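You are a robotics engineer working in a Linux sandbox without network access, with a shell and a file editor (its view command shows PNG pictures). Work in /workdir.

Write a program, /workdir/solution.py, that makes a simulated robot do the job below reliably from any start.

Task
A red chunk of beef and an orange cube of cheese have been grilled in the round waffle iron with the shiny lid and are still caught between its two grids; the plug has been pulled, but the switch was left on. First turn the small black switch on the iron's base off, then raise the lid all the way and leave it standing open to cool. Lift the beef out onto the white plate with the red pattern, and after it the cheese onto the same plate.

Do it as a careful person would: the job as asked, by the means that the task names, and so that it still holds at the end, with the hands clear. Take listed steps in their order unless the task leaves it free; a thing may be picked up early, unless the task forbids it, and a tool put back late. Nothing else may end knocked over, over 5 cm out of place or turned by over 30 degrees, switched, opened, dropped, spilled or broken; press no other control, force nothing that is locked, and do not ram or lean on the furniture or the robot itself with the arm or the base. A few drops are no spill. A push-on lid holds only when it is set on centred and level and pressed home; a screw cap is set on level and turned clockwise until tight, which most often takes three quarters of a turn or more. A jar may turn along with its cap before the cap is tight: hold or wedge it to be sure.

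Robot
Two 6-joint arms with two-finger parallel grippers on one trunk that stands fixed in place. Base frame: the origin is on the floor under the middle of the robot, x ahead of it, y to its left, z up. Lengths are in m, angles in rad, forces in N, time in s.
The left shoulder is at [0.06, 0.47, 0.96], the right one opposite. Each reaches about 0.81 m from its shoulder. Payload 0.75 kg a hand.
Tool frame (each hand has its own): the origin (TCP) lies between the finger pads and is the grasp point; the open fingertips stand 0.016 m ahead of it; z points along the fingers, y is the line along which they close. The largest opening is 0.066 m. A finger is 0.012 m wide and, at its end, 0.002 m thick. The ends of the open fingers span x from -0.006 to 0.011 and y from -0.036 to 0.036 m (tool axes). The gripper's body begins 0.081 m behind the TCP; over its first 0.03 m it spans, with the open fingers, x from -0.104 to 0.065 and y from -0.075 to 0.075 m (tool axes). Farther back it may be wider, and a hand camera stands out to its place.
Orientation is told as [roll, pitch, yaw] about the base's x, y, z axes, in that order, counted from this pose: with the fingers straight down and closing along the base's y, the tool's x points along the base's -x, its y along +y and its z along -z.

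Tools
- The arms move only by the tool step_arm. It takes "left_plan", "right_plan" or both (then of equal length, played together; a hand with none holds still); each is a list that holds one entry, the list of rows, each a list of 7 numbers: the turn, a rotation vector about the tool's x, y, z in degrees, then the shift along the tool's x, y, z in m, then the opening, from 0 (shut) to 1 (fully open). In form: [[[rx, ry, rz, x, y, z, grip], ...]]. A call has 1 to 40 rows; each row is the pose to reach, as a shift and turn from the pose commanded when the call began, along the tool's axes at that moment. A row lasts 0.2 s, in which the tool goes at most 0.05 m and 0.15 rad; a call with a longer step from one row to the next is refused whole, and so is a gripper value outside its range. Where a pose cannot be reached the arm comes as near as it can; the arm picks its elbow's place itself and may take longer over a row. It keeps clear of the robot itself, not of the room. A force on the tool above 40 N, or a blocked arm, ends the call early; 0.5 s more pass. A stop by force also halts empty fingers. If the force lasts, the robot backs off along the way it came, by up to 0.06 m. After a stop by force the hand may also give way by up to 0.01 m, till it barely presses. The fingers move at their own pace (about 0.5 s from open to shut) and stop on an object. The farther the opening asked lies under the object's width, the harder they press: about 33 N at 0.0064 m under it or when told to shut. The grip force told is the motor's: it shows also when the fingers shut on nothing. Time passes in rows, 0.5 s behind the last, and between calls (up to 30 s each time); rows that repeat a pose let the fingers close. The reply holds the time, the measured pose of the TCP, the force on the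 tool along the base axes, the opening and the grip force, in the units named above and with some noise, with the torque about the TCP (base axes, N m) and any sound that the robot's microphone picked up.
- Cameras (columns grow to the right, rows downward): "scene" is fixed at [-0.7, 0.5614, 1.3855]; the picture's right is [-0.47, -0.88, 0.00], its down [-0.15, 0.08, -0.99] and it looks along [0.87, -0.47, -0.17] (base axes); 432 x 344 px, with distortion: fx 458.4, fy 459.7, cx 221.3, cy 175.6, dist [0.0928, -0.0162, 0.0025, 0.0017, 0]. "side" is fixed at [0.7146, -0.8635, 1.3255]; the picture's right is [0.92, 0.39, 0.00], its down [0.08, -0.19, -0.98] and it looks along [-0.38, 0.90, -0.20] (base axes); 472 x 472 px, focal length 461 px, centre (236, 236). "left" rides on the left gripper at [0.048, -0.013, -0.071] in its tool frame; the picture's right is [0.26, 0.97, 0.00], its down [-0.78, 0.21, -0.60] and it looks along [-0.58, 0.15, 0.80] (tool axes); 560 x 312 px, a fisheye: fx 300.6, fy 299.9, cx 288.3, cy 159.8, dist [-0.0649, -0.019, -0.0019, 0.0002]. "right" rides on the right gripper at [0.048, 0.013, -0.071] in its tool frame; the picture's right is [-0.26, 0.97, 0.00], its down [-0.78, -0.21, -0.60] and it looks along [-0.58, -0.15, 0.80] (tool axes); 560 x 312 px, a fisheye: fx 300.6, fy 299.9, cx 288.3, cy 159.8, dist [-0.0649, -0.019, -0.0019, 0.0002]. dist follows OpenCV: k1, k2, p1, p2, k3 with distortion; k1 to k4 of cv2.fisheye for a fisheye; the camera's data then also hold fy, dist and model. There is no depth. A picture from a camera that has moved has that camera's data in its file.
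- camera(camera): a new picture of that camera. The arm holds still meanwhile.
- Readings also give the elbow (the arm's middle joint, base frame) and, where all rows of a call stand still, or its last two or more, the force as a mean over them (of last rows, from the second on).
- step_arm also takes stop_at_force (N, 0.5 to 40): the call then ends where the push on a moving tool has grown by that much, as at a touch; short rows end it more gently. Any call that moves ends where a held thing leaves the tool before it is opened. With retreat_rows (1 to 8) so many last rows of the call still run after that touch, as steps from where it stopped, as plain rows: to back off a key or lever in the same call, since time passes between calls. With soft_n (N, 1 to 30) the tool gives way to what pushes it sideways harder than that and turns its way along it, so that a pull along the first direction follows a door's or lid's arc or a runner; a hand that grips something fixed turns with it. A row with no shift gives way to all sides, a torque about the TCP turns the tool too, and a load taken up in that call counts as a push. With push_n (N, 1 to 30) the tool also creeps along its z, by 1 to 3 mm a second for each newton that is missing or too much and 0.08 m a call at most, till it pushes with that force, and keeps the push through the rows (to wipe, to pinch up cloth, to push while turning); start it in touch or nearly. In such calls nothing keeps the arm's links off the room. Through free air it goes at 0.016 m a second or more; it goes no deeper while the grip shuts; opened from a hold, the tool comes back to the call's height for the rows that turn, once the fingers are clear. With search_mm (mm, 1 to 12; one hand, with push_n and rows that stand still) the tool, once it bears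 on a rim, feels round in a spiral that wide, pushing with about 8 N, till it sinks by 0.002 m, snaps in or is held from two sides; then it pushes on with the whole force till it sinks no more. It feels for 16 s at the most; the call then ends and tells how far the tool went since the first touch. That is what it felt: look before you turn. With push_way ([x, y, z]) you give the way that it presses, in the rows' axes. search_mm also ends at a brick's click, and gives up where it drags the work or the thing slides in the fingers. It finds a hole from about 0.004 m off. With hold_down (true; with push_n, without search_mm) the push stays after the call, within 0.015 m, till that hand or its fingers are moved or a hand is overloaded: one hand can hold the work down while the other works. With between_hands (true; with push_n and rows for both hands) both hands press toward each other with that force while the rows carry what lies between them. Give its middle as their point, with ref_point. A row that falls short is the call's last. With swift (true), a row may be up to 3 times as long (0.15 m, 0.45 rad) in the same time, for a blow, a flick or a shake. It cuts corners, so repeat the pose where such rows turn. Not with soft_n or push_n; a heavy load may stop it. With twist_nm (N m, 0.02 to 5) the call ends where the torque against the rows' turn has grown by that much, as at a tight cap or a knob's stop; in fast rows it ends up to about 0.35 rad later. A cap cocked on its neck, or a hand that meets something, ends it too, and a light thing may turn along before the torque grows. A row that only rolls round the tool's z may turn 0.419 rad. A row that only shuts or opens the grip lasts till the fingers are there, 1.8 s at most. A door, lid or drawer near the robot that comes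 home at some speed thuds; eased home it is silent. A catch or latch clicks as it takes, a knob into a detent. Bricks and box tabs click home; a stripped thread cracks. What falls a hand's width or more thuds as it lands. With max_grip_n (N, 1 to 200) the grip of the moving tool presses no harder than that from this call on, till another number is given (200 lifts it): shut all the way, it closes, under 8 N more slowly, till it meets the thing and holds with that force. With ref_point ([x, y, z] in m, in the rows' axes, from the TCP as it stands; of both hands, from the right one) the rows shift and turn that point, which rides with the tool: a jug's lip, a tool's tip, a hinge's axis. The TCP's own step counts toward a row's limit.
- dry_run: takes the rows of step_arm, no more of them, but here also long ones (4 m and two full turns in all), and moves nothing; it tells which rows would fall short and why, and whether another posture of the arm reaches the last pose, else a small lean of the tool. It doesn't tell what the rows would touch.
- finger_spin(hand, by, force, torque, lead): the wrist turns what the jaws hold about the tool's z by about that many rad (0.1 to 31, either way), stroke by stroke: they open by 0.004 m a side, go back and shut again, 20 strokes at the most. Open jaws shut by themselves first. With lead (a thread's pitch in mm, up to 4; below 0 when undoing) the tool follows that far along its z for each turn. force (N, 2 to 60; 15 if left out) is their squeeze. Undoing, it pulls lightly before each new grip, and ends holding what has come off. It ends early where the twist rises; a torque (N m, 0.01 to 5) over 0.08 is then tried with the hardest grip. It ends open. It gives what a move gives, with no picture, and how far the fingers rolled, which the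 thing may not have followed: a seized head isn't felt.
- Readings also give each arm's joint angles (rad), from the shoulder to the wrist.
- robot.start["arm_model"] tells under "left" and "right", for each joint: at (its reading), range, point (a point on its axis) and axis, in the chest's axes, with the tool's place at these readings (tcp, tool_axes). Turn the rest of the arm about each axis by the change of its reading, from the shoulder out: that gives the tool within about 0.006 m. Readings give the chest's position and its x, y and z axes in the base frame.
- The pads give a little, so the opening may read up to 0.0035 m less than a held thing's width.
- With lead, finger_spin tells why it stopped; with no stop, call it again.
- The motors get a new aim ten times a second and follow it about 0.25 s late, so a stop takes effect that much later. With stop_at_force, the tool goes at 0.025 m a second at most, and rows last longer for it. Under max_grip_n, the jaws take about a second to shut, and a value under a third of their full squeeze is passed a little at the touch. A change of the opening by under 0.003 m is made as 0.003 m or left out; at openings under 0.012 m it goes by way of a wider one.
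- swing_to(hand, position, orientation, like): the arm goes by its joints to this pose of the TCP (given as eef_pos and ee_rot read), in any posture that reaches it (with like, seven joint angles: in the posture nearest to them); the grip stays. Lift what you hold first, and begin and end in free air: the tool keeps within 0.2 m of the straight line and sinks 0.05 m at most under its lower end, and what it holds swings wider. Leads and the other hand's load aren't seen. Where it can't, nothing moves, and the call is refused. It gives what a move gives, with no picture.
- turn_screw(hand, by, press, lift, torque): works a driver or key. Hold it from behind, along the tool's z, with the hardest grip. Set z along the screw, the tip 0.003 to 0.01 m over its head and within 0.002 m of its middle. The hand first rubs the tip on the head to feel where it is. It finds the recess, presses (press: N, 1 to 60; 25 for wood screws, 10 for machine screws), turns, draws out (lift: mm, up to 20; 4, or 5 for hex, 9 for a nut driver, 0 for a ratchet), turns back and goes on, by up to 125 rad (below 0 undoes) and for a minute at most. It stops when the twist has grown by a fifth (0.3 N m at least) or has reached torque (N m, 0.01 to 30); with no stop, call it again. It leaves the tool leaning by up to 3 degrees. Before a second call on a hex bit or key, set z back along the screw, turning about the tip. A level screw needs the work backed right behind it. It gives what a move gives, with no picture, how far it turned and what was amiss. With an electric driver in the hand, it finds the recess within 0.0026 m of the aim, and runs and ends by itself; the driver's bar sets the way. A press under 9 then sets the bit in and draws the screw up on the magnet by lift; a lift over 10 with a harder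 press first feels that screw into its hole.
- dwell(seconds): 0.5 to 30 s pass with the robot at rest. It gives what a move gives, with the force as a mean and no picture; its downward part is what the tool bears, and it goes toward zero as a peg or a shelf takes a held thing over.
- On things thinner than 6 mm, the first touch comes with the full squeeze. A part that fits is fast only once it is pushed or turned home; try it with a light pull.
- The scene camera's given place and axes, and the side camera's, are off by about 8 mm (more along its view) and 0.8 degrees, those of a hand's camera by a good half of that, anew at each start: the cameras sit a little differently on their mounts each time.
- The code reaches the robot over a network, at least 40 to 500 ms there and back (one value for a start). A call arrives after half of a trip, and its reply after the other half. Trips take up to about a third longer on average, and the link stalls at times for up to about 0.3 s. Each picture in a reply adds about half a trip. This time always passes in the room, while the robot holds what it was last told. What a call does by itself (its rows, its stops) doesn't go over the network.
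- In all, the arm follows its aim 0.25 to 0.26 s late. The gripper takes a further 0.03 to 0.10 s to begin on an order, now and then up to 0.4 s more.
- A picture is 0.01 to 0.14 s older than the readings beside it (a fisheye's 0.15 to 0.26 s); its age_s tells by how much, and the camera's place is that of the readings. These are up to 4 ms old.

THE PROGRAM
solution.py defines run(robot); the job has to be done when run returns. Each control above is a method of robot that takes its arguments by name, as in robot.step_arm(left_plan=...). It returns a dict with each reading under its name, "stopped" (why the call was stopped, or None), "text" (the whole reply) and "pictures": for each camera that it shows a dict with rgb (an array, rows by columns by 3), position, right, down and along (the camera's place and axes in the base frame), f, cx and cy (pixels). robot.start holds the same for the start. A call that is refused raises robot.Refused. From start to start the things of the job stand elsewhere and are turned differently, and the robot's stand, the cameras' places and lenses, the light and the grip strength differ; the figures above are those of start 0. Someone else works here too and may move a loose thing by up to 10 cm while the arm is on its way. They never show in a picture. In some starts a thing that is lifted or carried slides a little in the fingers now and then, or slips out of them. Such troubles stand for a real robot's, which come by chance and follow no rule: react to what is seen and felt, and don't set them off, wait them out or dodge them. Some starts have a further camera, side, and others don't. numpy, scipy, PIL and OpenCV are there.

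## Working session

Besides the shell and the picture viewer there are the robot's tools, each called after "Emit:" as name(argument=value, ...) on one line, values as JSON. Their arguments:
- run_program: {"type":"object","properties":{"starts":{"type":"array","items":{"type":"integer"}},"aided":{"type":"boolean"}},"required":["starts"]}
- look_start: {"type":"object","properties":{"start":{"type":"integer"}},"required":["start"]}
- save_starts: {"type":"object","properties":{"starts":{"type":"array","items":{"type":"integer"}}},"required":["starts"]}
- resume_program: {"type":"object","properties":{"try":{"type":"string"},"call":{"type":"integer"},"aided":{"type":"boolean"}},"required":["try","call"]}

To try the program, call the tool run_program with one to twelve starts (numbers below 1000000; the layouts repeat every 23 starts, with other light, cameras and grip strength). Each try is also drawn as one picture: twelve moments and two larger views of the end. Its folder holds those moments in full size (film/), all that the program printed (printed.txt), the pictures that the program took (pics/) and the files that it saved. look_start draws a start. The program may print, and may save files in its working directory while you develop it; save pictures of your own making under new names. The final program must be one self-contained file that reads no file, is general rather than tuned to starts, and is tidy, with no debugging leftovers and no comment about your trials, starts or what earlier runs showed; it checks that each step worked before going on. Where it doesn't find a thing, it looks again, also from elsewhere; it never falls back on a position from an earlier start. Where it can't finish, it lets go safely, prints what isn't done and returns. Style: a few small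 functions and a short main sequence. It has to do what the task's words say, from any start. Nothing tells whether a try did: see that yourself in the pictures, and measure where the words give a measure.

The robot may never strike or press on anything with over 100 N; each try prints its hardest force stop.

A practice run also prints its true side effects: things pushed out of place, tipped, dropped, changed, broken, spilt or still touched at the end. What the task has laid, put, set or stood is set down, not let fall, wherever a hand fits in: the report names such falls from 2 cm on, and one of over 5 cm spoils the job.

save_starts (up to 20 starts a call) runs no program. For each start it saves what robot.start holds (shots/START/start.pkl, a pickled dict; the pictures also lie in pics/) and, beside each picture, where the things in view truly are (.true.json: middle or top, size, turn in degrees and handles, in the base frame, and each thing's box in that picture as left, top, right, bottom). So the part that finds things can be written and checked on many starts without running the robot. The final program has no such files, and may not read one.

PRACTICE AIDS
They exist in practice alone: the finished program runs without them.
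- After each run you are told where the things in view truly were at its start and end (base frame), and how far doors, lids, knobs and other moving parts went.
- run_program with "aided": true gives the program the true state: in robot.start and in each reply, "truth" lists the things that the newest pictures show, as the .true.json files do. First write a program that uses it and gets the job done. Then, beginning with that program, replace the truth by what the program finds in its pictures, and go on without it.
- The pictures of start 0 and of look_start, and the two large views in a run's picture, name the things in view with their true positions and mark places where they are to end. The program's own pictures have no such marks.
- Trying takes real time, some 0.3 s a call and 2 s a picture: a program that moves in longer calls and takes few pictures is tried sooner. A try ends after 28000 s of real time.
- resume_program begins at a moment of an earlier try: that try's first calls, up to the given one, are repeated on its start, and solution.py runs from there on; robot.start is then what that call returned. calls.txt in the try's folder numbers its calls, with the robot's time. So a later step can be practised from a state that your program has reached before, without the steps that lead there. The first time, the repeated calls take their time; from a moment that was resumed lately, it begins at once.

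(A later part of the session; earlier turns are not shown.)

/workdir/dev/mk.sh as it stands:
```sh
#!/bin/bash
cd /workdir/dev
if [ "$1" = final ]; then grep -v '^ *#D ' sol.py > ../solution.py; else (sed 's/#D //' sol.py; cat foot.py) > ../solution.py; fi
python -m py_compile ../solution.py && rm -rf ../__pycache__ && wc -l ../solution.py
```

```bash
cd /workdir; sed -n 790,1115p dev/sol.py; cat dev/foot.py; cat dev/faults.py
```

```text
        if miss[2] > -.004:
            return
        command = command.shifted([*miss[:2], -.005])


def press_switch(scene, arms, attempt):
    """Press the lever down with the shut fingertips, at another place along it in each attempt."""
    arm, iron = arms[0], scene.pose("iron")
    axes = aim(front_heading(scene, arm, iron.place), 35, 90 * arm.outward)

    def tip_at(out, up):
        return pose_with(TIP, iron.to_base(LEVER_PIVOT + [-out, 0, up]), axes)
    if not arm.reaches(tip_at(.075, .034), tip_at(.015, -.025)):
        raise Trouble("the switch is out of reach")
    arm.move(tip_at(.075, .034))
    arm.set_opening(0)
    try:
        out = .0175 + .0012 * attempt * (-1) ** attempt
        push_down(arm, tip_at(out, .024), tip_at(out, -.004 - .001 * attempt))
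    finally:
        scene.loosen("iron", [.001, .001, .5])
        arm.move(tip_at(.02, .024), tip_at(.075, .034))
        arm.set_opening(FULL_OPENING)


def lid_is_open(scene, arms):
    if scene["lid"][0] < 45:
        return False
    arm = arms[0]
    for distance, side in (.38, 40), (.42, 25), (.34, 50):
        middle = scene.pose("iron").to_base(np.array([.04, 0, .15]))
        view = arm.look_at(middle, distance, 25, scene["iron"][2] - side * arm.outward)
        if view:
            scan(scene, view, "iron", "lid", [[angle] for angle in range(4, LID_OPEN + 1, 3)], 3)
        if locate(scene, view, "iron"):
            return scene["lid"][0] > LID_OPEN - 3
    raise Trouble("the lid is not to be seen")


def handle_pose(scene, arm, angle):
    """The pose in which the fingers pinch the handle from above and below, with the lid at this angle."""
    iron = scene.pose("iron")
    handle = iron.to_base(hinged(HANDLE[-1], angle))
    along = aim(front_heading(scene, arm, handle), 10 - angle / 7)[:, 2]
    closing = np.cross(along, iron.axes[:, 1]) * arm.outward
    closing /= np.linalg.norm(closing)
    return pose_with(PINCH * [1, 0, 0], handle, np.c_[np.cross(closing, along), closing, along])


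def raise_lid(scene, arms, attempt):
    """Take the handle wherever it stands and lead it along its arc to the stop."""
    arm = arms[0]
    if scene["lid"][0] < 45:
        watch_front(scene, arms)
    arc = [handle_pose(scene, arm, angle) for angle in np.linspace(scene["lid"][0], LID_OPEN + .7 + .5 * attempt, 24)]
    if not arm.reaches(arc[0].backed(.07), *arc):
        raise Trouble("the lid's handle is out of reach")
    arm.swing(arm.readings_for(arc[0].backed(.07)))
    arm.set_opening(.046)
    try:
        arm.settle(arc[0].backed(.03))
        arm.settle(arc[0])
        arm.set_opening(0, force=12)
        if arm.opening < .005:
            raise Trouble("the fingers have missed the handle")
        scene.assume("lid", [LID_OPEN], 3)
        arm.move(*arc[1:], touching=True)
    finally:
        scene.loosen("iron", [.002, .002, 1])
        free = arm.pose.shifted(Z * .003)
        arm.set_opening(.036)
        arm.move(free.backed(.03).shifted(Z * .003), step=.006)
        arm.move(free.backed(.13).shifted(Z * .01))
        arm.set_opening(FULL_OPENING)


# ---------------------------------------------------------------- the food

Carry = namedtuple("Carry", "cost arm grasp corners landing", defaults=[None])


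def lifted(pose):
    return pose.backed(.035).shifted(Z * .04)


def withdrawn(pose):
    return lifted(pose).backed(.05)


def can_work(scene, arm, food, pose, opening):
    """Whether the arm can go to this pose and back without touching anything but this food."""
    way = pose, pose.backed(.03), pose.backed(.065), lifted(pose), withdrawn(pose)
    parts = (np.vstack(both_fingers(FINGER_EDGES, opening)), .0005), (HAND_BODY, .005)
    placed = ((step.to_base(points), room) for step, (points, room) in product(way, parts))
    return arm.reaches(*way) and all((points[:, 2] > scene.height(points, food) + room).all() for points, room in placed)


def width_of(corners):
    return np.ptp(corners[:, 1])


def grasps(scene, arm, food, piece):
    """The ways in which this arm can take the piece by two opposite sides."""
    for quarter, dip in product((0, 90, 180, 270), (55, 46, 65, 75, 40)):
        for rise in 0, .004:
            pose = pose_with(PINCH, piece.pose.place + Z * rise, aim(heading_of(piece.pose.axes[:, 0]) + quarter, dip))
            corners = pose.to_local(piece.pose.to_base(box(piece.size)))
            if can_work(scene, arm, food, pose, width_of(corners) + .014):
                yield Carry(abs(dip - 55) / 15 + rise / .004 + arm.strain(pose), arm, pose, corners)
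                break


def landing(scene, food, carry, spots):
    """The cost and the pose for setting the held piece down on the best of these (cost, place, heading)."""
    dip, best = np.degrees(np.arcsin(-carry.grasp.axes[2, 2])), (np.inf, None)
    options = [(cost + (tilt / 9) ** 2, place, heading, tilt)
               for (cost, place, heading), tilt in product(spots, (0, -5, 5, -10, 10, -15))]
    for cost, place, heading, tilt in sorted(options, key=lambda option: option[0]):
        if cost >= best[0]:
            break
        pose = pose_with(carry.corners.mean(0), place, aim(heading, dip + tilt))
        corners = pose.to_base(carry.corners)
        ground = scene.height(corners, food)
        pose = pose.shifted(Z * ((ground - corners[:, 2]).max() + .002))
        cost += carry.arm.strain(pose)
        level = np.ptp(ground) < .008 and ground.max() < place[2] + .012
        if level and cost < best[0] and can_work(scene, carry.arm, food, pose, width_of(carry.corners) + .01):
            best = cost, pose
    return best


def plate_spots(scene, arm, food):
    """Places in the plate's well; the beef leaves room for the cheese."""
    middle = scene.pose("plate").place + Z * PLATE_WELL
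    heading = arm.heading_to(middle)
    if food == "beef":
        offsets = zip((0, 1, 2, 3), [(.021, 0), (0, -.027), (-.014, -.027), (-.026, -.027)])
    else:
        steps = np.arange(-.042, .043, .007)
        offsets = [(np.hypot(x, y) / .01, (x, y)) for x, y in product(steps, steps) if np.hypot(x, y) < .045]
    return [(cost + abs(aside) / 15, middle + turn(Z * heading) @ [x, y * arm.outward, 0], heading + aside)
            for (cost, (x, y)), aside in product(offsets, (0, 20 * arm.outward))]


def best_carry(scene, arms, food, piece, spots):
    """The easiest way for one of the arms to bring the piece to one of its spots, or None."""
    options = []
    for rank, arm in enumerate(arms):
        for carry in grasps(scene, arm, food, piece):
            cost, pose = landing(scene, food, carry, spots[arm])
            options.append(carry._replace(cost=carry.cost + cost + 2 * rank, landing=pose))
    return min((carry for carry in options if carry.landing), key=lambda carry: carry.cost, default=None)


def passing_spots(scene, taker, food, piece):
    """Places where the other arm can take the piece over: its side of the pan, or else the counter."""
    iron, plate = scene.pose("iron").place, scene.pose("plate").place
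    towards = -aim(taker.heading_to(iron), 0)[:, 2]
    places = [(0, iron + towards * offset + Z * PAN_FLOOR) for offset in (.03, .04, .048)]
    places += [(20, (iron + (plate - iron) * part) * [0, 1, 1] + X * (iron[0] - .08)) for part in (.5, .6, .7)]
    spots = []
    for (cost, place), aside in product(places, (0, 15, -15)):
        heading = taker.heading_to(place) + aside
        passed = [Piece(Pose(place + Z * piece.size[2] / 2, turn(Z * (heading + quarter))), piece.size) for quarter in (0, 90)]
        cost += max(min((carry.cost for carry in grasps(scene, taker, food, each)), default=np.inf) for each in passed)
        spots += [(cost, place, heading + quarter) for quarter in (0, 90, -90) if cost < np.inf]
    return spots


def plan_carry(scene, arms, food):
    """A carry with its spots by arm: to the plate, or else to where the other arm can take over."""
    piece = scene.pieces[food]
    choices = [(arms, lambda arm: plate_spots(scene, arm, food))]
    choices += [([giver], lambda arm, taker=taker: passing_spots(scene, taker, food, piece))
                for giver, taker in (arms, arms[::-1])]
    for able, spots in choices:
        carry = best_carry(scene, able, food, piece, {arm: spots(arm) for arm in able})
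        if carry:
            return carry, spots
    raise Trouble(f"no arm can bring the {food} to the plate")


def pick_up(scene, food, carry):
    """Look at the piece from just before it and take it gently; returns the pose in which it was taken."""
    arm = carry.arm
    arm.swing(arm.readings_for(withdrawn(carry.grasp)))
    arm.move(carry.grasp.backed(.065))
    offset = offset_seen(scene, arm.look(), food)
    if np.linalg.norm(offset) > .018:
        raise Trouble(f"the {food} has been moved")
    grasp = carry.grasp.shifted(np.clip(offset, [-1, -1, -.002], [1, 1, .005]))
    arm.set_opening(width_of(carry.corners) + .016)
    arm.settle(grasp.backed(.03))
    arm.settle(grasp, step=.008)
    arm.set_opening(0, force=5)
    if not arm.holding:
        raise Trouble(f"the fingers have missed the {food}")
    del scene.pieces[food]
    return grasp


def set_down(scene, arms, food, carry, spots):
    """Carry the piece over its spot, check from there that the spot has not moved, and lower the piece onto it."""
    arm, pose = carry.arm, carry.landing
    arm.move(lifted(arm.pose), step=.008)
    for _ in range(4):
        arm.swing(arm.readings_for(lifted(pose)))
        view = arm.look()
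        if all(has_stayed(scene, arms, view, thing) for thing in scene.things_at(pose.place)):
            slide = slide_in_fingers(scene, view, food, carry.corners)
            #D print("   slide", round(slide * 1000, 1))
            return lower(arm, (landing(scene, food, carry, spots(arm))[1] or pose).shifted(Z * slide))
        for other in list(scene.pieces):
            find_food(scene, arms, other)
        pose = landing(scene, food, carry, spots(arm))[1]
        if pose is None:
            break
    raise Trouble(f"there is no place for the {food} within reach")


def has_stayed(scene, arms, view, thing):
    """Whether the view shows the thing where it was; if not, it is found again."""
    before = scene[thing]
    if not locate(scene, view, thing):
        find(scene, arms, thing)
        return False
    return np.linalg.norm((scene[thing] - before)[:2]) < .02


def lower(arm, pose):
    arm.settle(pose.backed(.008).shifted(Z * .009))
    arm.move(pose, step=.004, touching=True)


def let_go(arm):
    pose = arm.pose
    arm.set_opening(arm.opening + .011 if arm.holding else .05)
    arm.move(pose.backed(.02).shifted(Z * .01), withdrawn(pose), step=.008)
    arm.set_opening(FULL_OPENING)


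def carry_once(scene, arms, food):
    """One carry of the piece; if it goes wrong while the piece is held, the piece is put back."""
    carry, spots = plan_carry(scene, arms, food)
    arm = carry.arm
    if arm is not arms[0]:
        arms.reverse()
        if not arm.calibrated:
            calibrate(scene, arms)
        find_food(scene, arms, food)
        carry, spots = plan_carry(scene, arms, food)
        if carry.arm is not arm:
            return
    arms[1].park()
    try:
        carry = carry._replace(grasp=pick_up(scene, food, carry))
        set_down(scene, arms, food, carry, spots)
    except Trouble:
        if arm.grip == 0:
            arm.move(lifted(arm.pose))
        if arm.holding:
            arm.swing(arm.readings_for(lifted(carry.grasp)))
            lower(arm, carry.grasp)
        raise
    finally:
        if arm.grip < 1:
            scene.last_seen[food] = arm.pose.place
            let_go(arm)


def is_served(scene, arms, food):
    return np.linalg.norm(find_food(scene, arms, food).pose.place[:2] - scene["plate"][:2]) < .055


# ---------------------------------------------------------------- the job

def achieve(is_done, act, attempts):
    """Act until a fresh look shows that it is done."""
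    for attempt in range(attempts + 1):
        try:
            if is_done():
                return
            if attempt < attempts:
                act(attempt)
        except NotFound:
            raise
        except Trouble as trouble:
            print("Trying again:", trouble)
    raise Trouble(f"it has not worked in {attempts} attempts")


def switch_off(scene, arms):
    find_iron(scene, arms)
    achieve(partial(switch_is_off, scene, arms), partial(press_switch, scene, arms), 5)


def open_lid(scene, arms):
    achieve(partial(lid_is_open, scene, arms), partial(raise_lid, scene, arms), 4)


def serve(scene, arms, food):
    if "plate" not in scene.slots:
        find_plate(scene, arms)
    achieve(partial(is_served, scene, arms, food), lambda _: carry_once(scene, arms, food), 7)


def run(robot):
    scene = Scene(counter=robot.start["chest position"][2] - .06)
    arms = [Arm(robot, side, scene) for side in ("left", "right")]
    to_do = {"switch the iron off": switch_off,
             "open the lid": open_lid,
             "serve the beef": partial(serve, food="beef"),
             "serve the cheese": partial(serve, food="cheese"),
             "see that the beef is still on the plate": partial(serve, food="beef")}
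    try:
        for name in list(to_do):
            to_do[name](scene, arms)
            del to_do[name]
    except (Trouble, robot.Refused) as trouble:
        print(f"Stopped: {trouble}. Not done: {', '.join(to_do)}.")
    for arm in arms:
        with suppress(Trouble, robot.Refused):
            arm.park()


# ---- debug wrapper
import builtins, pickle, time, traceback
np.set_printoptions(linewidth=220, suppress=True)
DBG, SHOWN, LOG, TRUTH = open("debug.txt", "w"), [], [], {}
def print(*a):
    builtins.print(*a, file=DBG, flush=True)
    if str(a[0]).startswith(("Trying", "Stopped")): builtins.print(*[str(x)[:70] for x in a])
def show(view, pixels, ok):
    im = view.picture["rgb"].copy()
    for u, o in zip(pixels, ok): cv2.circle(im, tuple(int(x + .5) for x in u), 1, (0, 255, 0) if o else (255, 0, 0), -1)
    im = im[::-1, ::-1].copy(); cv2.putText(im, "%d" % view.number, (4, 16), 0, .6, (255, 0, 255), 2); SHOWN.append(im)
def wrap(name):
    f = globals()[name]
    def g(*a, **k):
        r = f(*a, **k); sc = a[0]
        print(name, [x for x in a if isinstance(x, (str, int))], "->", r if isinstance(r, (bool, np.bool_)) else "", "| iron", sc["iron"].round(4), "lid %.1f lever %.1f" % (sc["lid"][0], sc["lever"][0]), "plate", sc["plate"][:2].round(4) if "plate" in sc.slots else "")
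        if TRUTH: print("      truth", *["%s %s" % (n.split()[-1], t.get("now", t["centre"])) for n, t in TRUTH.items() if n.split()[-1] in ("switch", "lid", "iron", "plate", "chunk", "cube")])
        return r
    globals()[name] = g
for n in "find_iron switch_is_off press_switch lid_is_open raise_lid find_plate pick_up set_down carry_once is_served".split(): wrap(n)
_drive, _look, _open, _run = Arm.drive, Arm.look, Arm.set_opening, run
def drive(self, path, touching=False, *a):
    try: _drive(self, path, touching, *a)
    finally:
        want = self.forward(path[-1]).place; got = self.forward(self.joints).place
        print(" %s%s #%d" % (self.side[0], "T" if touching else " ", len(LOG)), self.pose.place.round(3), "err", ((got - want) * 1000).round(1), "q", self.joints.round().astype(int), "F", np.round(LOG[-1][self.side + "_force"]).astype(int), "w", self.opening)
        LOG[-1].update(q=self.joints, qc=self.commanded, way=self.way, touching=touching, side=self.side)
def look(self):
    View.number = len(LOG) + 1; print(" look #%d" % View.number); v = _look(self); LOG[-1].update(side=self.side, q=self.joints, w=self.opening, grip=self.grip); return v
def set_opening(self, *a, **k):
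    _open(self, *a, **k); print(" grip", np.round(a, 4), k, "->", self.opening, LOG[-1][self.side + "_gripper_force"])
Arm.drive, Arm.look, Arm.set_opening = drive, look, set_opening
class Rec:
    def __init__(s, r): s.r = r; s.start = r.start; s.Refused = r.Refused
    def __getattr__(s, n):
        def f(**k):
            r = getattr(s.r, n)(**k); LOG.append(dict(r, call=n)); TRUTH.update({t["name"]: t for t in r.get("truth") or []})
            heard = [l for l in r["text"].split("\n") if "sound" in l or "hear" in l]
            if r.get("stopped") or heard: print("  !!", r.get("stopped"), heard)
            return r
        return f
def run(robot):
    t0 = time.time()
    try: _run(Rec(robot))
    except Exception: print(traceback.format_exc()); raise
    finally:
        builtins.print("calls", len(LOG), "real", round(time.time() - t0), "clock", [r["clock"] for r in LOG if "clock" in r][-1:])
        pickle.dump((robot.start, LOG), open("log.pkl", "wb"))
        for k in range(0, len(SHOWN), 20):
            ims = SHOWN[k:k + 20]; ims += [0 * ims[0]] * (-len(ims) % 4)
            cv2.imwrite("fits%d.jpg" % (k // 20), np.vstack([np.hstack(ims[i:i + 4]) for i in range(0, len(ims), 4)])[..., ::-1])


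# ---- fault injection (practice only)
_set_down, _pick_up, _press, _raise_front, _run2 = set_down, pick_up, press_switch, watch_front, run
ST = {"done": set()}
def once(key):
    if key in ST["faults"] and key not in ST["done"]:
        ST["done"].add(key); print("Trying FAULT", key); return True
def jolt(scene, thing, lo, hi):
    a, r = ST["rng"].uniform(0, 2 * np.pi), ST["rng"].uniform(lo, hi)
    d = np.array([r * np.cos(a), r * np.sin(a), 0]); print("   jolt", thing, d.round(3))
    if thing in scene.slots:
        for f, p in list(scene.pieces.items()):
            if thing in scene.things_at(p.pose.place): scene.pieces[f] = Piece(p.pose.shifted(d), p.size); scene.last_seen[f] = p.pose.place + d
        scene.mean[scene.slots[thing]] += d
    return d
def set_down(scene, arms, food, carry, spots):
    arm = carry.arm
    if once("drop " + food):
        arm.move(lifted(arm.pose), step=.008)
        goal = arm.readings_for(lifted(carry.landing)); arm.swing(arm.joints + (goal - arm.joints) * ST["rng"].uniform(.3, .9))
        arm.set_opening(.06); arm.set_opening(0, force=5); raise Trouble("slipped")
    if once("plate " + food):
        d = jolt(scene, "plate", .05, .1); landed = landing(scene, food, carry, spots(arm))[1]
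        carry = carry._replace(landing=landed or carry.landing.shifted(d * .3))
    return _set_down(scene, arms, food, carry, spots)
def pick_up(scene, food, carry):
    if once("food " + food):
        d = jolt(scene, food, .022, .03); p = scene.pieces[food]; scene.pieces[food] = Piece(p.pose.shifted(d), p.size); carry = carry._replace(grasp=carry.grasp.shifted(d))
    return _pick_up(scene, food, carry)
def press_switch(scene, arms, attempt):
    if once("iron switch"): jolt(scene, "iron", .04, .1)
    return _press(scene, arms, attempt)
def watch_front(scene, arms):
    view = _raise_front(scene, arms)
    import inspect
    if any(f.function == "raise_lid" for f in inspect.stack()) and once("iron lid"): jolt(scene, "iron", .04, .1)
    return view
def run(robot):
    seed = int(abs(np.sum(robot.start["left_force"]) * 37 + np.sum(robot.start["right_eef_pos"]) * 1e4))
    ST["rng"] = np.random.default_rng(seed); ST["faults"] = FAULTS[seed % len(FAULTS)]
    _run2(robot)
```

```bash
cd /workdir/dev; ./mk.sh; tail -5 ../solution.py; cat last.sh
```

```text
1165 ../solution.py
        builtins.print("calls", len(LOG), "real", round(time.time() - t0), "clock", [r["clock"] for r in LOG if "clock" in r][-1:])
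        pickle.dump((robot.start, LOG), open("log.pkl", "wb"))
        for k in range(0, len(SHOWN), 20):
            ims = SHOWN[k:k + 20]; ims += [0 * ims[0]] * (-len(ims) % 4)
            cv2.imwrite("fits%d.jpg" % (k // 20), np.vstack([np.hstack(ims[i:i + 4]) for i in range(0, len(ims), 4)])[..., ::-1])
#!/bin/bash
ls -d /workdir/runs/* | tail -${1:-1}
```

Emit:
run_program(starts=[105,117,133,115,127,129], aided=true)

```text
start 105: the program ran to its end; ended at 184 s after 92 calls; force stops 0; side effects: none; picture: runs/015_start105/film.png
truly, at the start (base frame, m): waffle iron switch middle [0.436, -0.37, 0.93], turned to 50.0 degrees (shut 0.0, open 50.0); waffle iron lid middle [0.547, -0.37, 0.996], turned to 5.4 degrees (shut 0.0, open 100.0); cake plate middle [0.536, -0.667, 0.912], turned 140.0 degrees; waffle iron middle [0.552, -0.37, 0.936], turned -90.0 degrees
truly, at the end (base frame, m): waffle iron switch middle [0.436, -0.37, 0.92], turned to -0.0 degrees (shut 0.0, open 50.0); waffle iron lid middle [0.679, -0.37, 1.081], turned to 100.0 degrees (shut 0.0, open 100.0); beef chunk middle [0.555, -0.679, 0.92], turned 66.0 degrees; cake plate middle [0.536, -0.667, 0.912], turned 140.0 degrees; cheese cube middle [0.516, -0.661, 0.919], turned 68.0 degrees; waffle iron middle [0.552, -0.37, 0.936], turned -90.0 degrees
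truly, parts that move: waffle iron switch turns from 0 (shut) to 50 (open) degrees: 50 at the start, -0 to 50 on the way, -0 at the end; waffle iron lid turns from 0 (shut) to 100 (open) degrees: 5.4 at the start, 4.9 to 100 on the way, 100 at the end; baking left drawer slides from 0 (shut) to 345 (open) mm: 0 at the start, 0 to 0 on the way, 0 at the end; baking right drawer slides from 0 (shut) to 345 (open) mm: 0 at the start, 0 to 0 on the way, 0 at the end; kitchen scale tare button slides from 0 (shut) to 2 (open) mm: -0 at the start, -0 to -0 on the way, -0 at the end
calls 92 real 576 clock [183.5]

start 117: the program ran to its end; ended at 186 s after 89 calls; force stops 0; side effects: none; picture: runs/015_start117/film.png
truly, at the start (base frame, m): waffle iron switch middle [0.336, -0.17, 0.93], turned to 50.0 degrees (shut 0.0, open 50.0); waffle iron lid middle [0.447, -0.17, 0.996], turned to 5.4 degrees (shut 0.0, open 100.0); beef chunk middle [0.451, -0.203, 0.965], turned 90.0 degrees; cake plate middle [0.41, -0.501, 0.912], turned 146.0 degrees; cheese cube middle [0.45, -0.138, 0.964], turned 90.0 degrees; kitchen scale middle [0.45, -0.73, 0.909], turned -90.0 degrees; kitchen scale tare button middle [0.364, -0.785, 0.919], slid to -0.0 (shut 0.0, open 0.002); waffle iron middle [0.452, -0.17, 0.936], turned -90.0 degrees; rolling pin middle [0.66, -0.5, 0.928], turned 92.0 degrees; baking right drawer middle [0.498, -0.579, 0.772], slid to 0.0 (shut 0.0, open 0.345)
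truly, at the end (base frame, m): waffle iron switch middle [0.337, -0.172, 0.92], turned to -0.0 degrees (shut 0.0, open 50.0); waffle iron lid middle [0.58, -0.169, 1.081], turned to 100.0 degrees (shut 0.0, open 100.0); beef chunk middle [0.43, -0.503, 0.92], turned 83.0 degrees; cake plate middle [0.41, -0.501, 0.912], turned 146.0 degrees; cheese cube middle [0.386, -0.5, 0.919], turned 80.0 degrees; kitchen scale middle [0.45, -0.73, 0.909], turned -90.0 degrees; kitchen scale tare button middle [0.364, -0.785, 0.919], slid to -0.0 (shut 0.0, open 0.002); waffle iron middle [0.453, -0.171, 0.936], turned -89.0 degrees; rolling pin middle [0.66, -0.5, 0.928], turned 92.0 degrees; baking right drawer middle [0.498, -0.579, 0.772], slid to 0.0 (shut 0.0, open 0.345)
truly, parts that move: waffle iron switch turns from 0 (shut) to 50 (open) degrees: 50 at the start, -0 to 50 on the way, -0 at the end; waffle iron lid turns from 0 (shut) to 100 (open) degrees: 5.4 at the start, 4.9 to 100 on the way, 100 at the end; kitchen scale tare button slides from 0 (shut) to 2 (open) mm: -0 at the start, -0 to -0 on the way, -0 at the end; baking right drawer slides from 0 (shut) to 345 (open) mm: 0 at the start, 0 to 0 on the way, 0 at the end; baking left drawer slides from 0 (shut) to 345 (open) mm: 0 at the start, 0 to 0 on the way, 0 at the end
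calls 89 real 617 clock [185.9]

start 133: the program ran to its end; ended at 181 s after 90 calls; force stops 0; side effects: none; picture: runs/015_start133/film.png
truly, at the start (base frame, m): waffle iron switch middle [0.286, -0.12, 0.93], turned to 50.0 degrees (shut 0.0, open 50.0); waffle iron lid middle [0.397, -0.12, 0.996], turned to 5.4 degrees (shut 0.0, open 100.0); beef chunk middle [0.401, -0.153, 0.965], turned 90.0 degrees; cake plate middle [0.367, -0.39, 0.912], turned -82.0 degrees; kitchen scale middle [0.4, -0.68, 0.909], turned -90.0 degrees; kitchen scale tare button middle [0.314, -0.735, 0.919], slid to -0.0 (shut 0.0, open 0.002); rolling pin middle [0.61, -0.45, 0.928], turned 92.0 degrees; baking right drawer middle [0.448, -0.529, 0.772], slid to 0.0 (shut 0.0, open 0.345); paprika tin middle [0.657, -0.488, 1.391], turned -76.0 degrees; waffle iron middle [0.402, -0.12, 0.936], turned -90.0 degrees; allspice tin middle [0.659, -0.413, 1.391], turned -81.0 degrees; mustard tin middle [0.658, -0.562, 1.391], turned -88.0 degrees; nutmeg tin middle [0.656, -0.338, 1.391], turned -98.0 degrees
truly, at the end (base frame, m): waffle iron switch middle [0.286, -0.12, 0.92], turned to -0.0 degrees (shut 0.0, open 50.0); waffle iron lid middle [0.529, -0.12, 1.081], turned to 100.0 degrees (shut 0.0, open 100.0); beef chunk middle [0.384, -0.384, 0.92], turned 104.0 degrees; cake plate middle [0.367, -0.39, 0.912], turned -83.0 degrees; cheese cube middle [0.344, -0.396, 0.919], turned 109.0 degrees; kitchen scale middle [0.4, -0.68, 0.909], turned -90.0 degrees; kitchen scale tare button middle [0.314, -0.735, 0.919], slid to -0.0 (shut 0.0, open 0.002); rolling pin middle [0.61, -0.45, 0.928], turned 92.0 degrees; baking right drawer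 middle [0.448, -0.529, 0.772], slid to 0.0 (shut 0.0, open 0.345); paprika tin middle [0.657, -0.488, 1.391], turned -76.0 degrees; waffle iron middle [0.402, -0.12, 0.936], turned -90.0 degrees; allspice tin middle [0.659, -0.413, 1.391], turned -81.0 degrees; mustard tin middle [0.658, -0.562, 1.391], turned -88.0 degrees; nutmeg tin middle [0.656, -0.338, 1.391], turned -98.0 degrees
truly, parts that move: waffle iron switch turns from 0 (shut) to 50 (open) degrees: 50 at the start, -0 to 50 on the way, -0 at the end; waffle iron lid turns from 0 (shut) to 100 (open) degrees: 5.4 at the start, 4.9 to 100 on the way, 100 at the end; kitchen scale tare button slides from 0 (shut) to 2 (open) mm: -0 at the start, -0 to -0 on the way, -0 at the end; baking right drawer slides from 0 (shut) to 345 (open) mm: 0 at the start, 0 to 0 on the way, 0 at the end; baking left drawer slides from 0 (shut) to 345 (open) mm: 0 at the start, 0 to 0 on the way, 0 at the end
calls 90 real 582 clock [181.2]

start 115: the program ran to its end; ended at 169 s after 89 calls; force stops 0; side effects: none; picture: runs/015_start115/film.png
truly, at the start (base frame, m): waffle iron switch middle [0.486, 0.28, 0.93], turned to 50.0 degrees (shut 0.0, open 50.0); waffle iron lid middle [0.597, 0.28, 0.996], turned to 5.4 degrees (shut 0.0, open 100.0); beef chunk middle [0.601, 0.247, 0.965], turned 90.0 degrees; cake plate middle [0.513, 0.002, 0.912], turned 98.0 degrees; kitchen scale tare button middle [0.514, -0.335, 0.919], slid to -0.0 (shut 0.0, open 0.002); waffle iron middle [0.602, 0.28, 0.936], turned -90.0 degrees; kitchen scale middle [0.6, -0.28, 0.909], turned -90.0 degrees
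truly, at the end (base frame, m): waffle iron switch middle [0.491, 0.293, 0.92], turned to -0.0 degrees (shut 0.0, open 50.0); waffle iron lid middle [0.733, 0.277, 1.081], turned to 100.0 degrees (shut 0.0, open 100.0); beef chunk middle [0.529, -0.02, 0.92], turned 42.0 degrees; cake plate middle [0.513, 0.002, 0.912], turned 98.0 degrees; cheese cube middle [0.504, 0.011, 0.919], turned 45.0 degrees; kitchen scale tare button middle [0.514, -0.335, 0.919], slid to -0.0 (shut 0.0, open 0.002); waffle iron middle [0.607, 0.286, 0.936], turned -94.0 degrees; kitchen scale middle [0.6, -0.28, 0.909], turned -90.0 degrees
truly, parts that move: waffle iron switch turns from 0 (shut) to 50 (open) degrees: 50 at the start, -0 to 50 on the way, -0 at the end; waffle iron lid turns from 0 (shut) to 100 (open) degrees: 5.4 at the start, 4.8 to 100 on the way, 100 at the end; kitchen scale tare button slides from 0 (shut) to 2 (open) mm: -0 at the start, -0 to -0 on the way, -0 at the end; baking left drawer slides from 0 (shut) to 345 (open) mm: 0 at the start, 0 to 0 on the way, 0 at the end; baking right drawer slides from 0 (shut) to 345 (open) mm: 0 at the start, 0 to 0 on the way, 0 at the end
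calls 89 real 586 clock [169.0]

start 127: the program ran to its end; ended at 272 s after 131 calls; force stops 6, the hardest at 40 N; side effects: none; picture: runs/015_start127/film.png
truly, at the start (base frame, m): waffle iron switch middle [0.386, 0.18, 0.93], turned to 50.0 degrees (shut 0.0, open 50.0); waffle iron lid middle [0.497, 0.18, 0.996], turned to 5.4 degrees (shut 0.0, open 100.0); cake plate middle [0.544, -0.169, 0.912], turned -172.0 degrees; kitchen scale tare button middle [0.414, -0.435, 0.919], slid to -0.0 (shut 0.0, open 0.002); kitchen scale middle [0.5, -0.38, 0.909], turned -90.0 degrees; waffle iron plug middle [0.63, 0.35, 0.921], turned 90.0 degrees; waffle iron middle [0.502, 0.18, 0.936], turned -90.0 degrees
truly, at the end (base frame, m): waffle iron switch middle [0.392, 0.198, 0.92], turned to -0.0 degrees (shut 0.0, open 50.0); waffle iron lid middle [0.633, 0.177, 1.081], turned to 100.0 degrees (shut 0.0, open 100.0); beef chunk middle [0.532, -0.162, 0.92], turned 158.0 degrees; cake plate middle [0.548, -0.169, 0.912], turned -170.0 degrees; cheese cube middle [0.589, -0.147, 0.925], turned 32.0 degrees; kitchen scale tare button middle [0.414, -0.435, 0.919], slid to -0.0 (shut 0.0, open 0.002); kitchen scale middle [0.5, -0.38, 0.909], turned -90.0 degrees; waffle iron plug middle [0.63, 0.35, 0.921], turned 90.0 degrees; waffle iron middle [0.507, 0.188, 0.936], turned -95.0 degrees
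truly, parts that move: waffle iron switch turns from 0 (shut) to 50 (open) degrees: 50 at the start, -0 to 50 on the way, -0 at the end; waffle iron lid turns from 0 (shut) to 100 (open) degrees: 5.4 at the start, 5 to 100 on the way, 100 at the end; kitchen scale tare button slides from 0 (shut) to 2 (open) mm: -0 at the start, -0 to -0 on the way, -0 at the end; baking left drawer slides from 0 (shut) to 345 (open) mm: 0 at the start, 0 to 0 on the way, 0 at the end; sifter crank turns from 0 (shut) to 360 (open) degrees: 0 at the start, 0 to 0 on the way, 0 at the end; baking right drawer slides from 0 (shut) to 345 (open) mm: 0 at the start, 0 to 0 on the way, 0 at the end
Trying again: stopped in row 3 (left hand): the force on the tool passed its limit a
calls 131 real 920 clock [272.0]

start 129: the program ran to its end; ended at 358 s after 142 calls; force stops 0; side effects: none; picture: runs/015_start129/film.png
truly, at the start (base frame, m): waffle iron switch middle [0.386, 0.08, 0.93], turned to 50.0 degrees (shut 0.0, open 50.0); waffle iron lid middle [0.497, 0.08, 0.996], turned to 5.4 degrees (shut 0.0, open 100.0); beef chunk middle [0.501, 0.047, 0.965], turned 90.0 degrees; cake plate middle [0.532, -0.233, 0.912], turned 135.0 degrees; kitchen scale tare button middle [0.414, -0.535, 0.919], slid to -0.0 (shut 0.0, open 0.002); kitchen scale middle [0.5, -0.48, 0.909], turned -90.0 degrees
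truly, at the end (base frame, m): waffle iron switch middle [0.39, 0.087, 0.92], turned to -0.0 degrees (shut 0.0, open 50.0); waffle iron lid middle [0.632, 0.077, 1.081], turned to 100.0 degrees (shut 0.0, open 100.0); beef chunk middle [0.551, -0.224, 0.92], turned 116.0 degrees; cake plate middle [0.532, -0.233, 0.912], turned 135.0 degrees; cheese cube middle [0.512, -0.241, 0.919], turned 123.0 degrees; kitchen scale tare button middle [0.414, -0.535, 0.919], slid to -0.0 (shut 0.0, open 0.002); kitchen scale middle [0.5, -0.48, 0.909], turned -90.0 degrees
truly, parts that move: waffle iron switch turns from 0 (shut) to 50 (open) degrees: 50 at the start, -0 to 50 on the way, -0 at the end; waffle iron lid turns from 0 (shut) to 100 (open) degrees: 5.4 at the start, 4.9 to 100 on the way, 100 at the end; kitchen scale tare button slides from 0 (shut) to 2 (open) mm: -0 at the start, -0 to -0 on the way, -0 at the end; baking left drawer slides from 0 (shut) to 345 (open) mm: 0 at the start, 0 to 0 on the way, 0 at the end; baking right drawer slides from 0 (shut) to 345 (open) mm: 0 at the start, 0 to 0 on the way, 0 at the end; sifter crank turns from 0 (shut) to 360 (open) degrees: 0 at the start, 0 to 0 on the way, 0 at the end
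calls 142 real 1143 clock [357.6]
```

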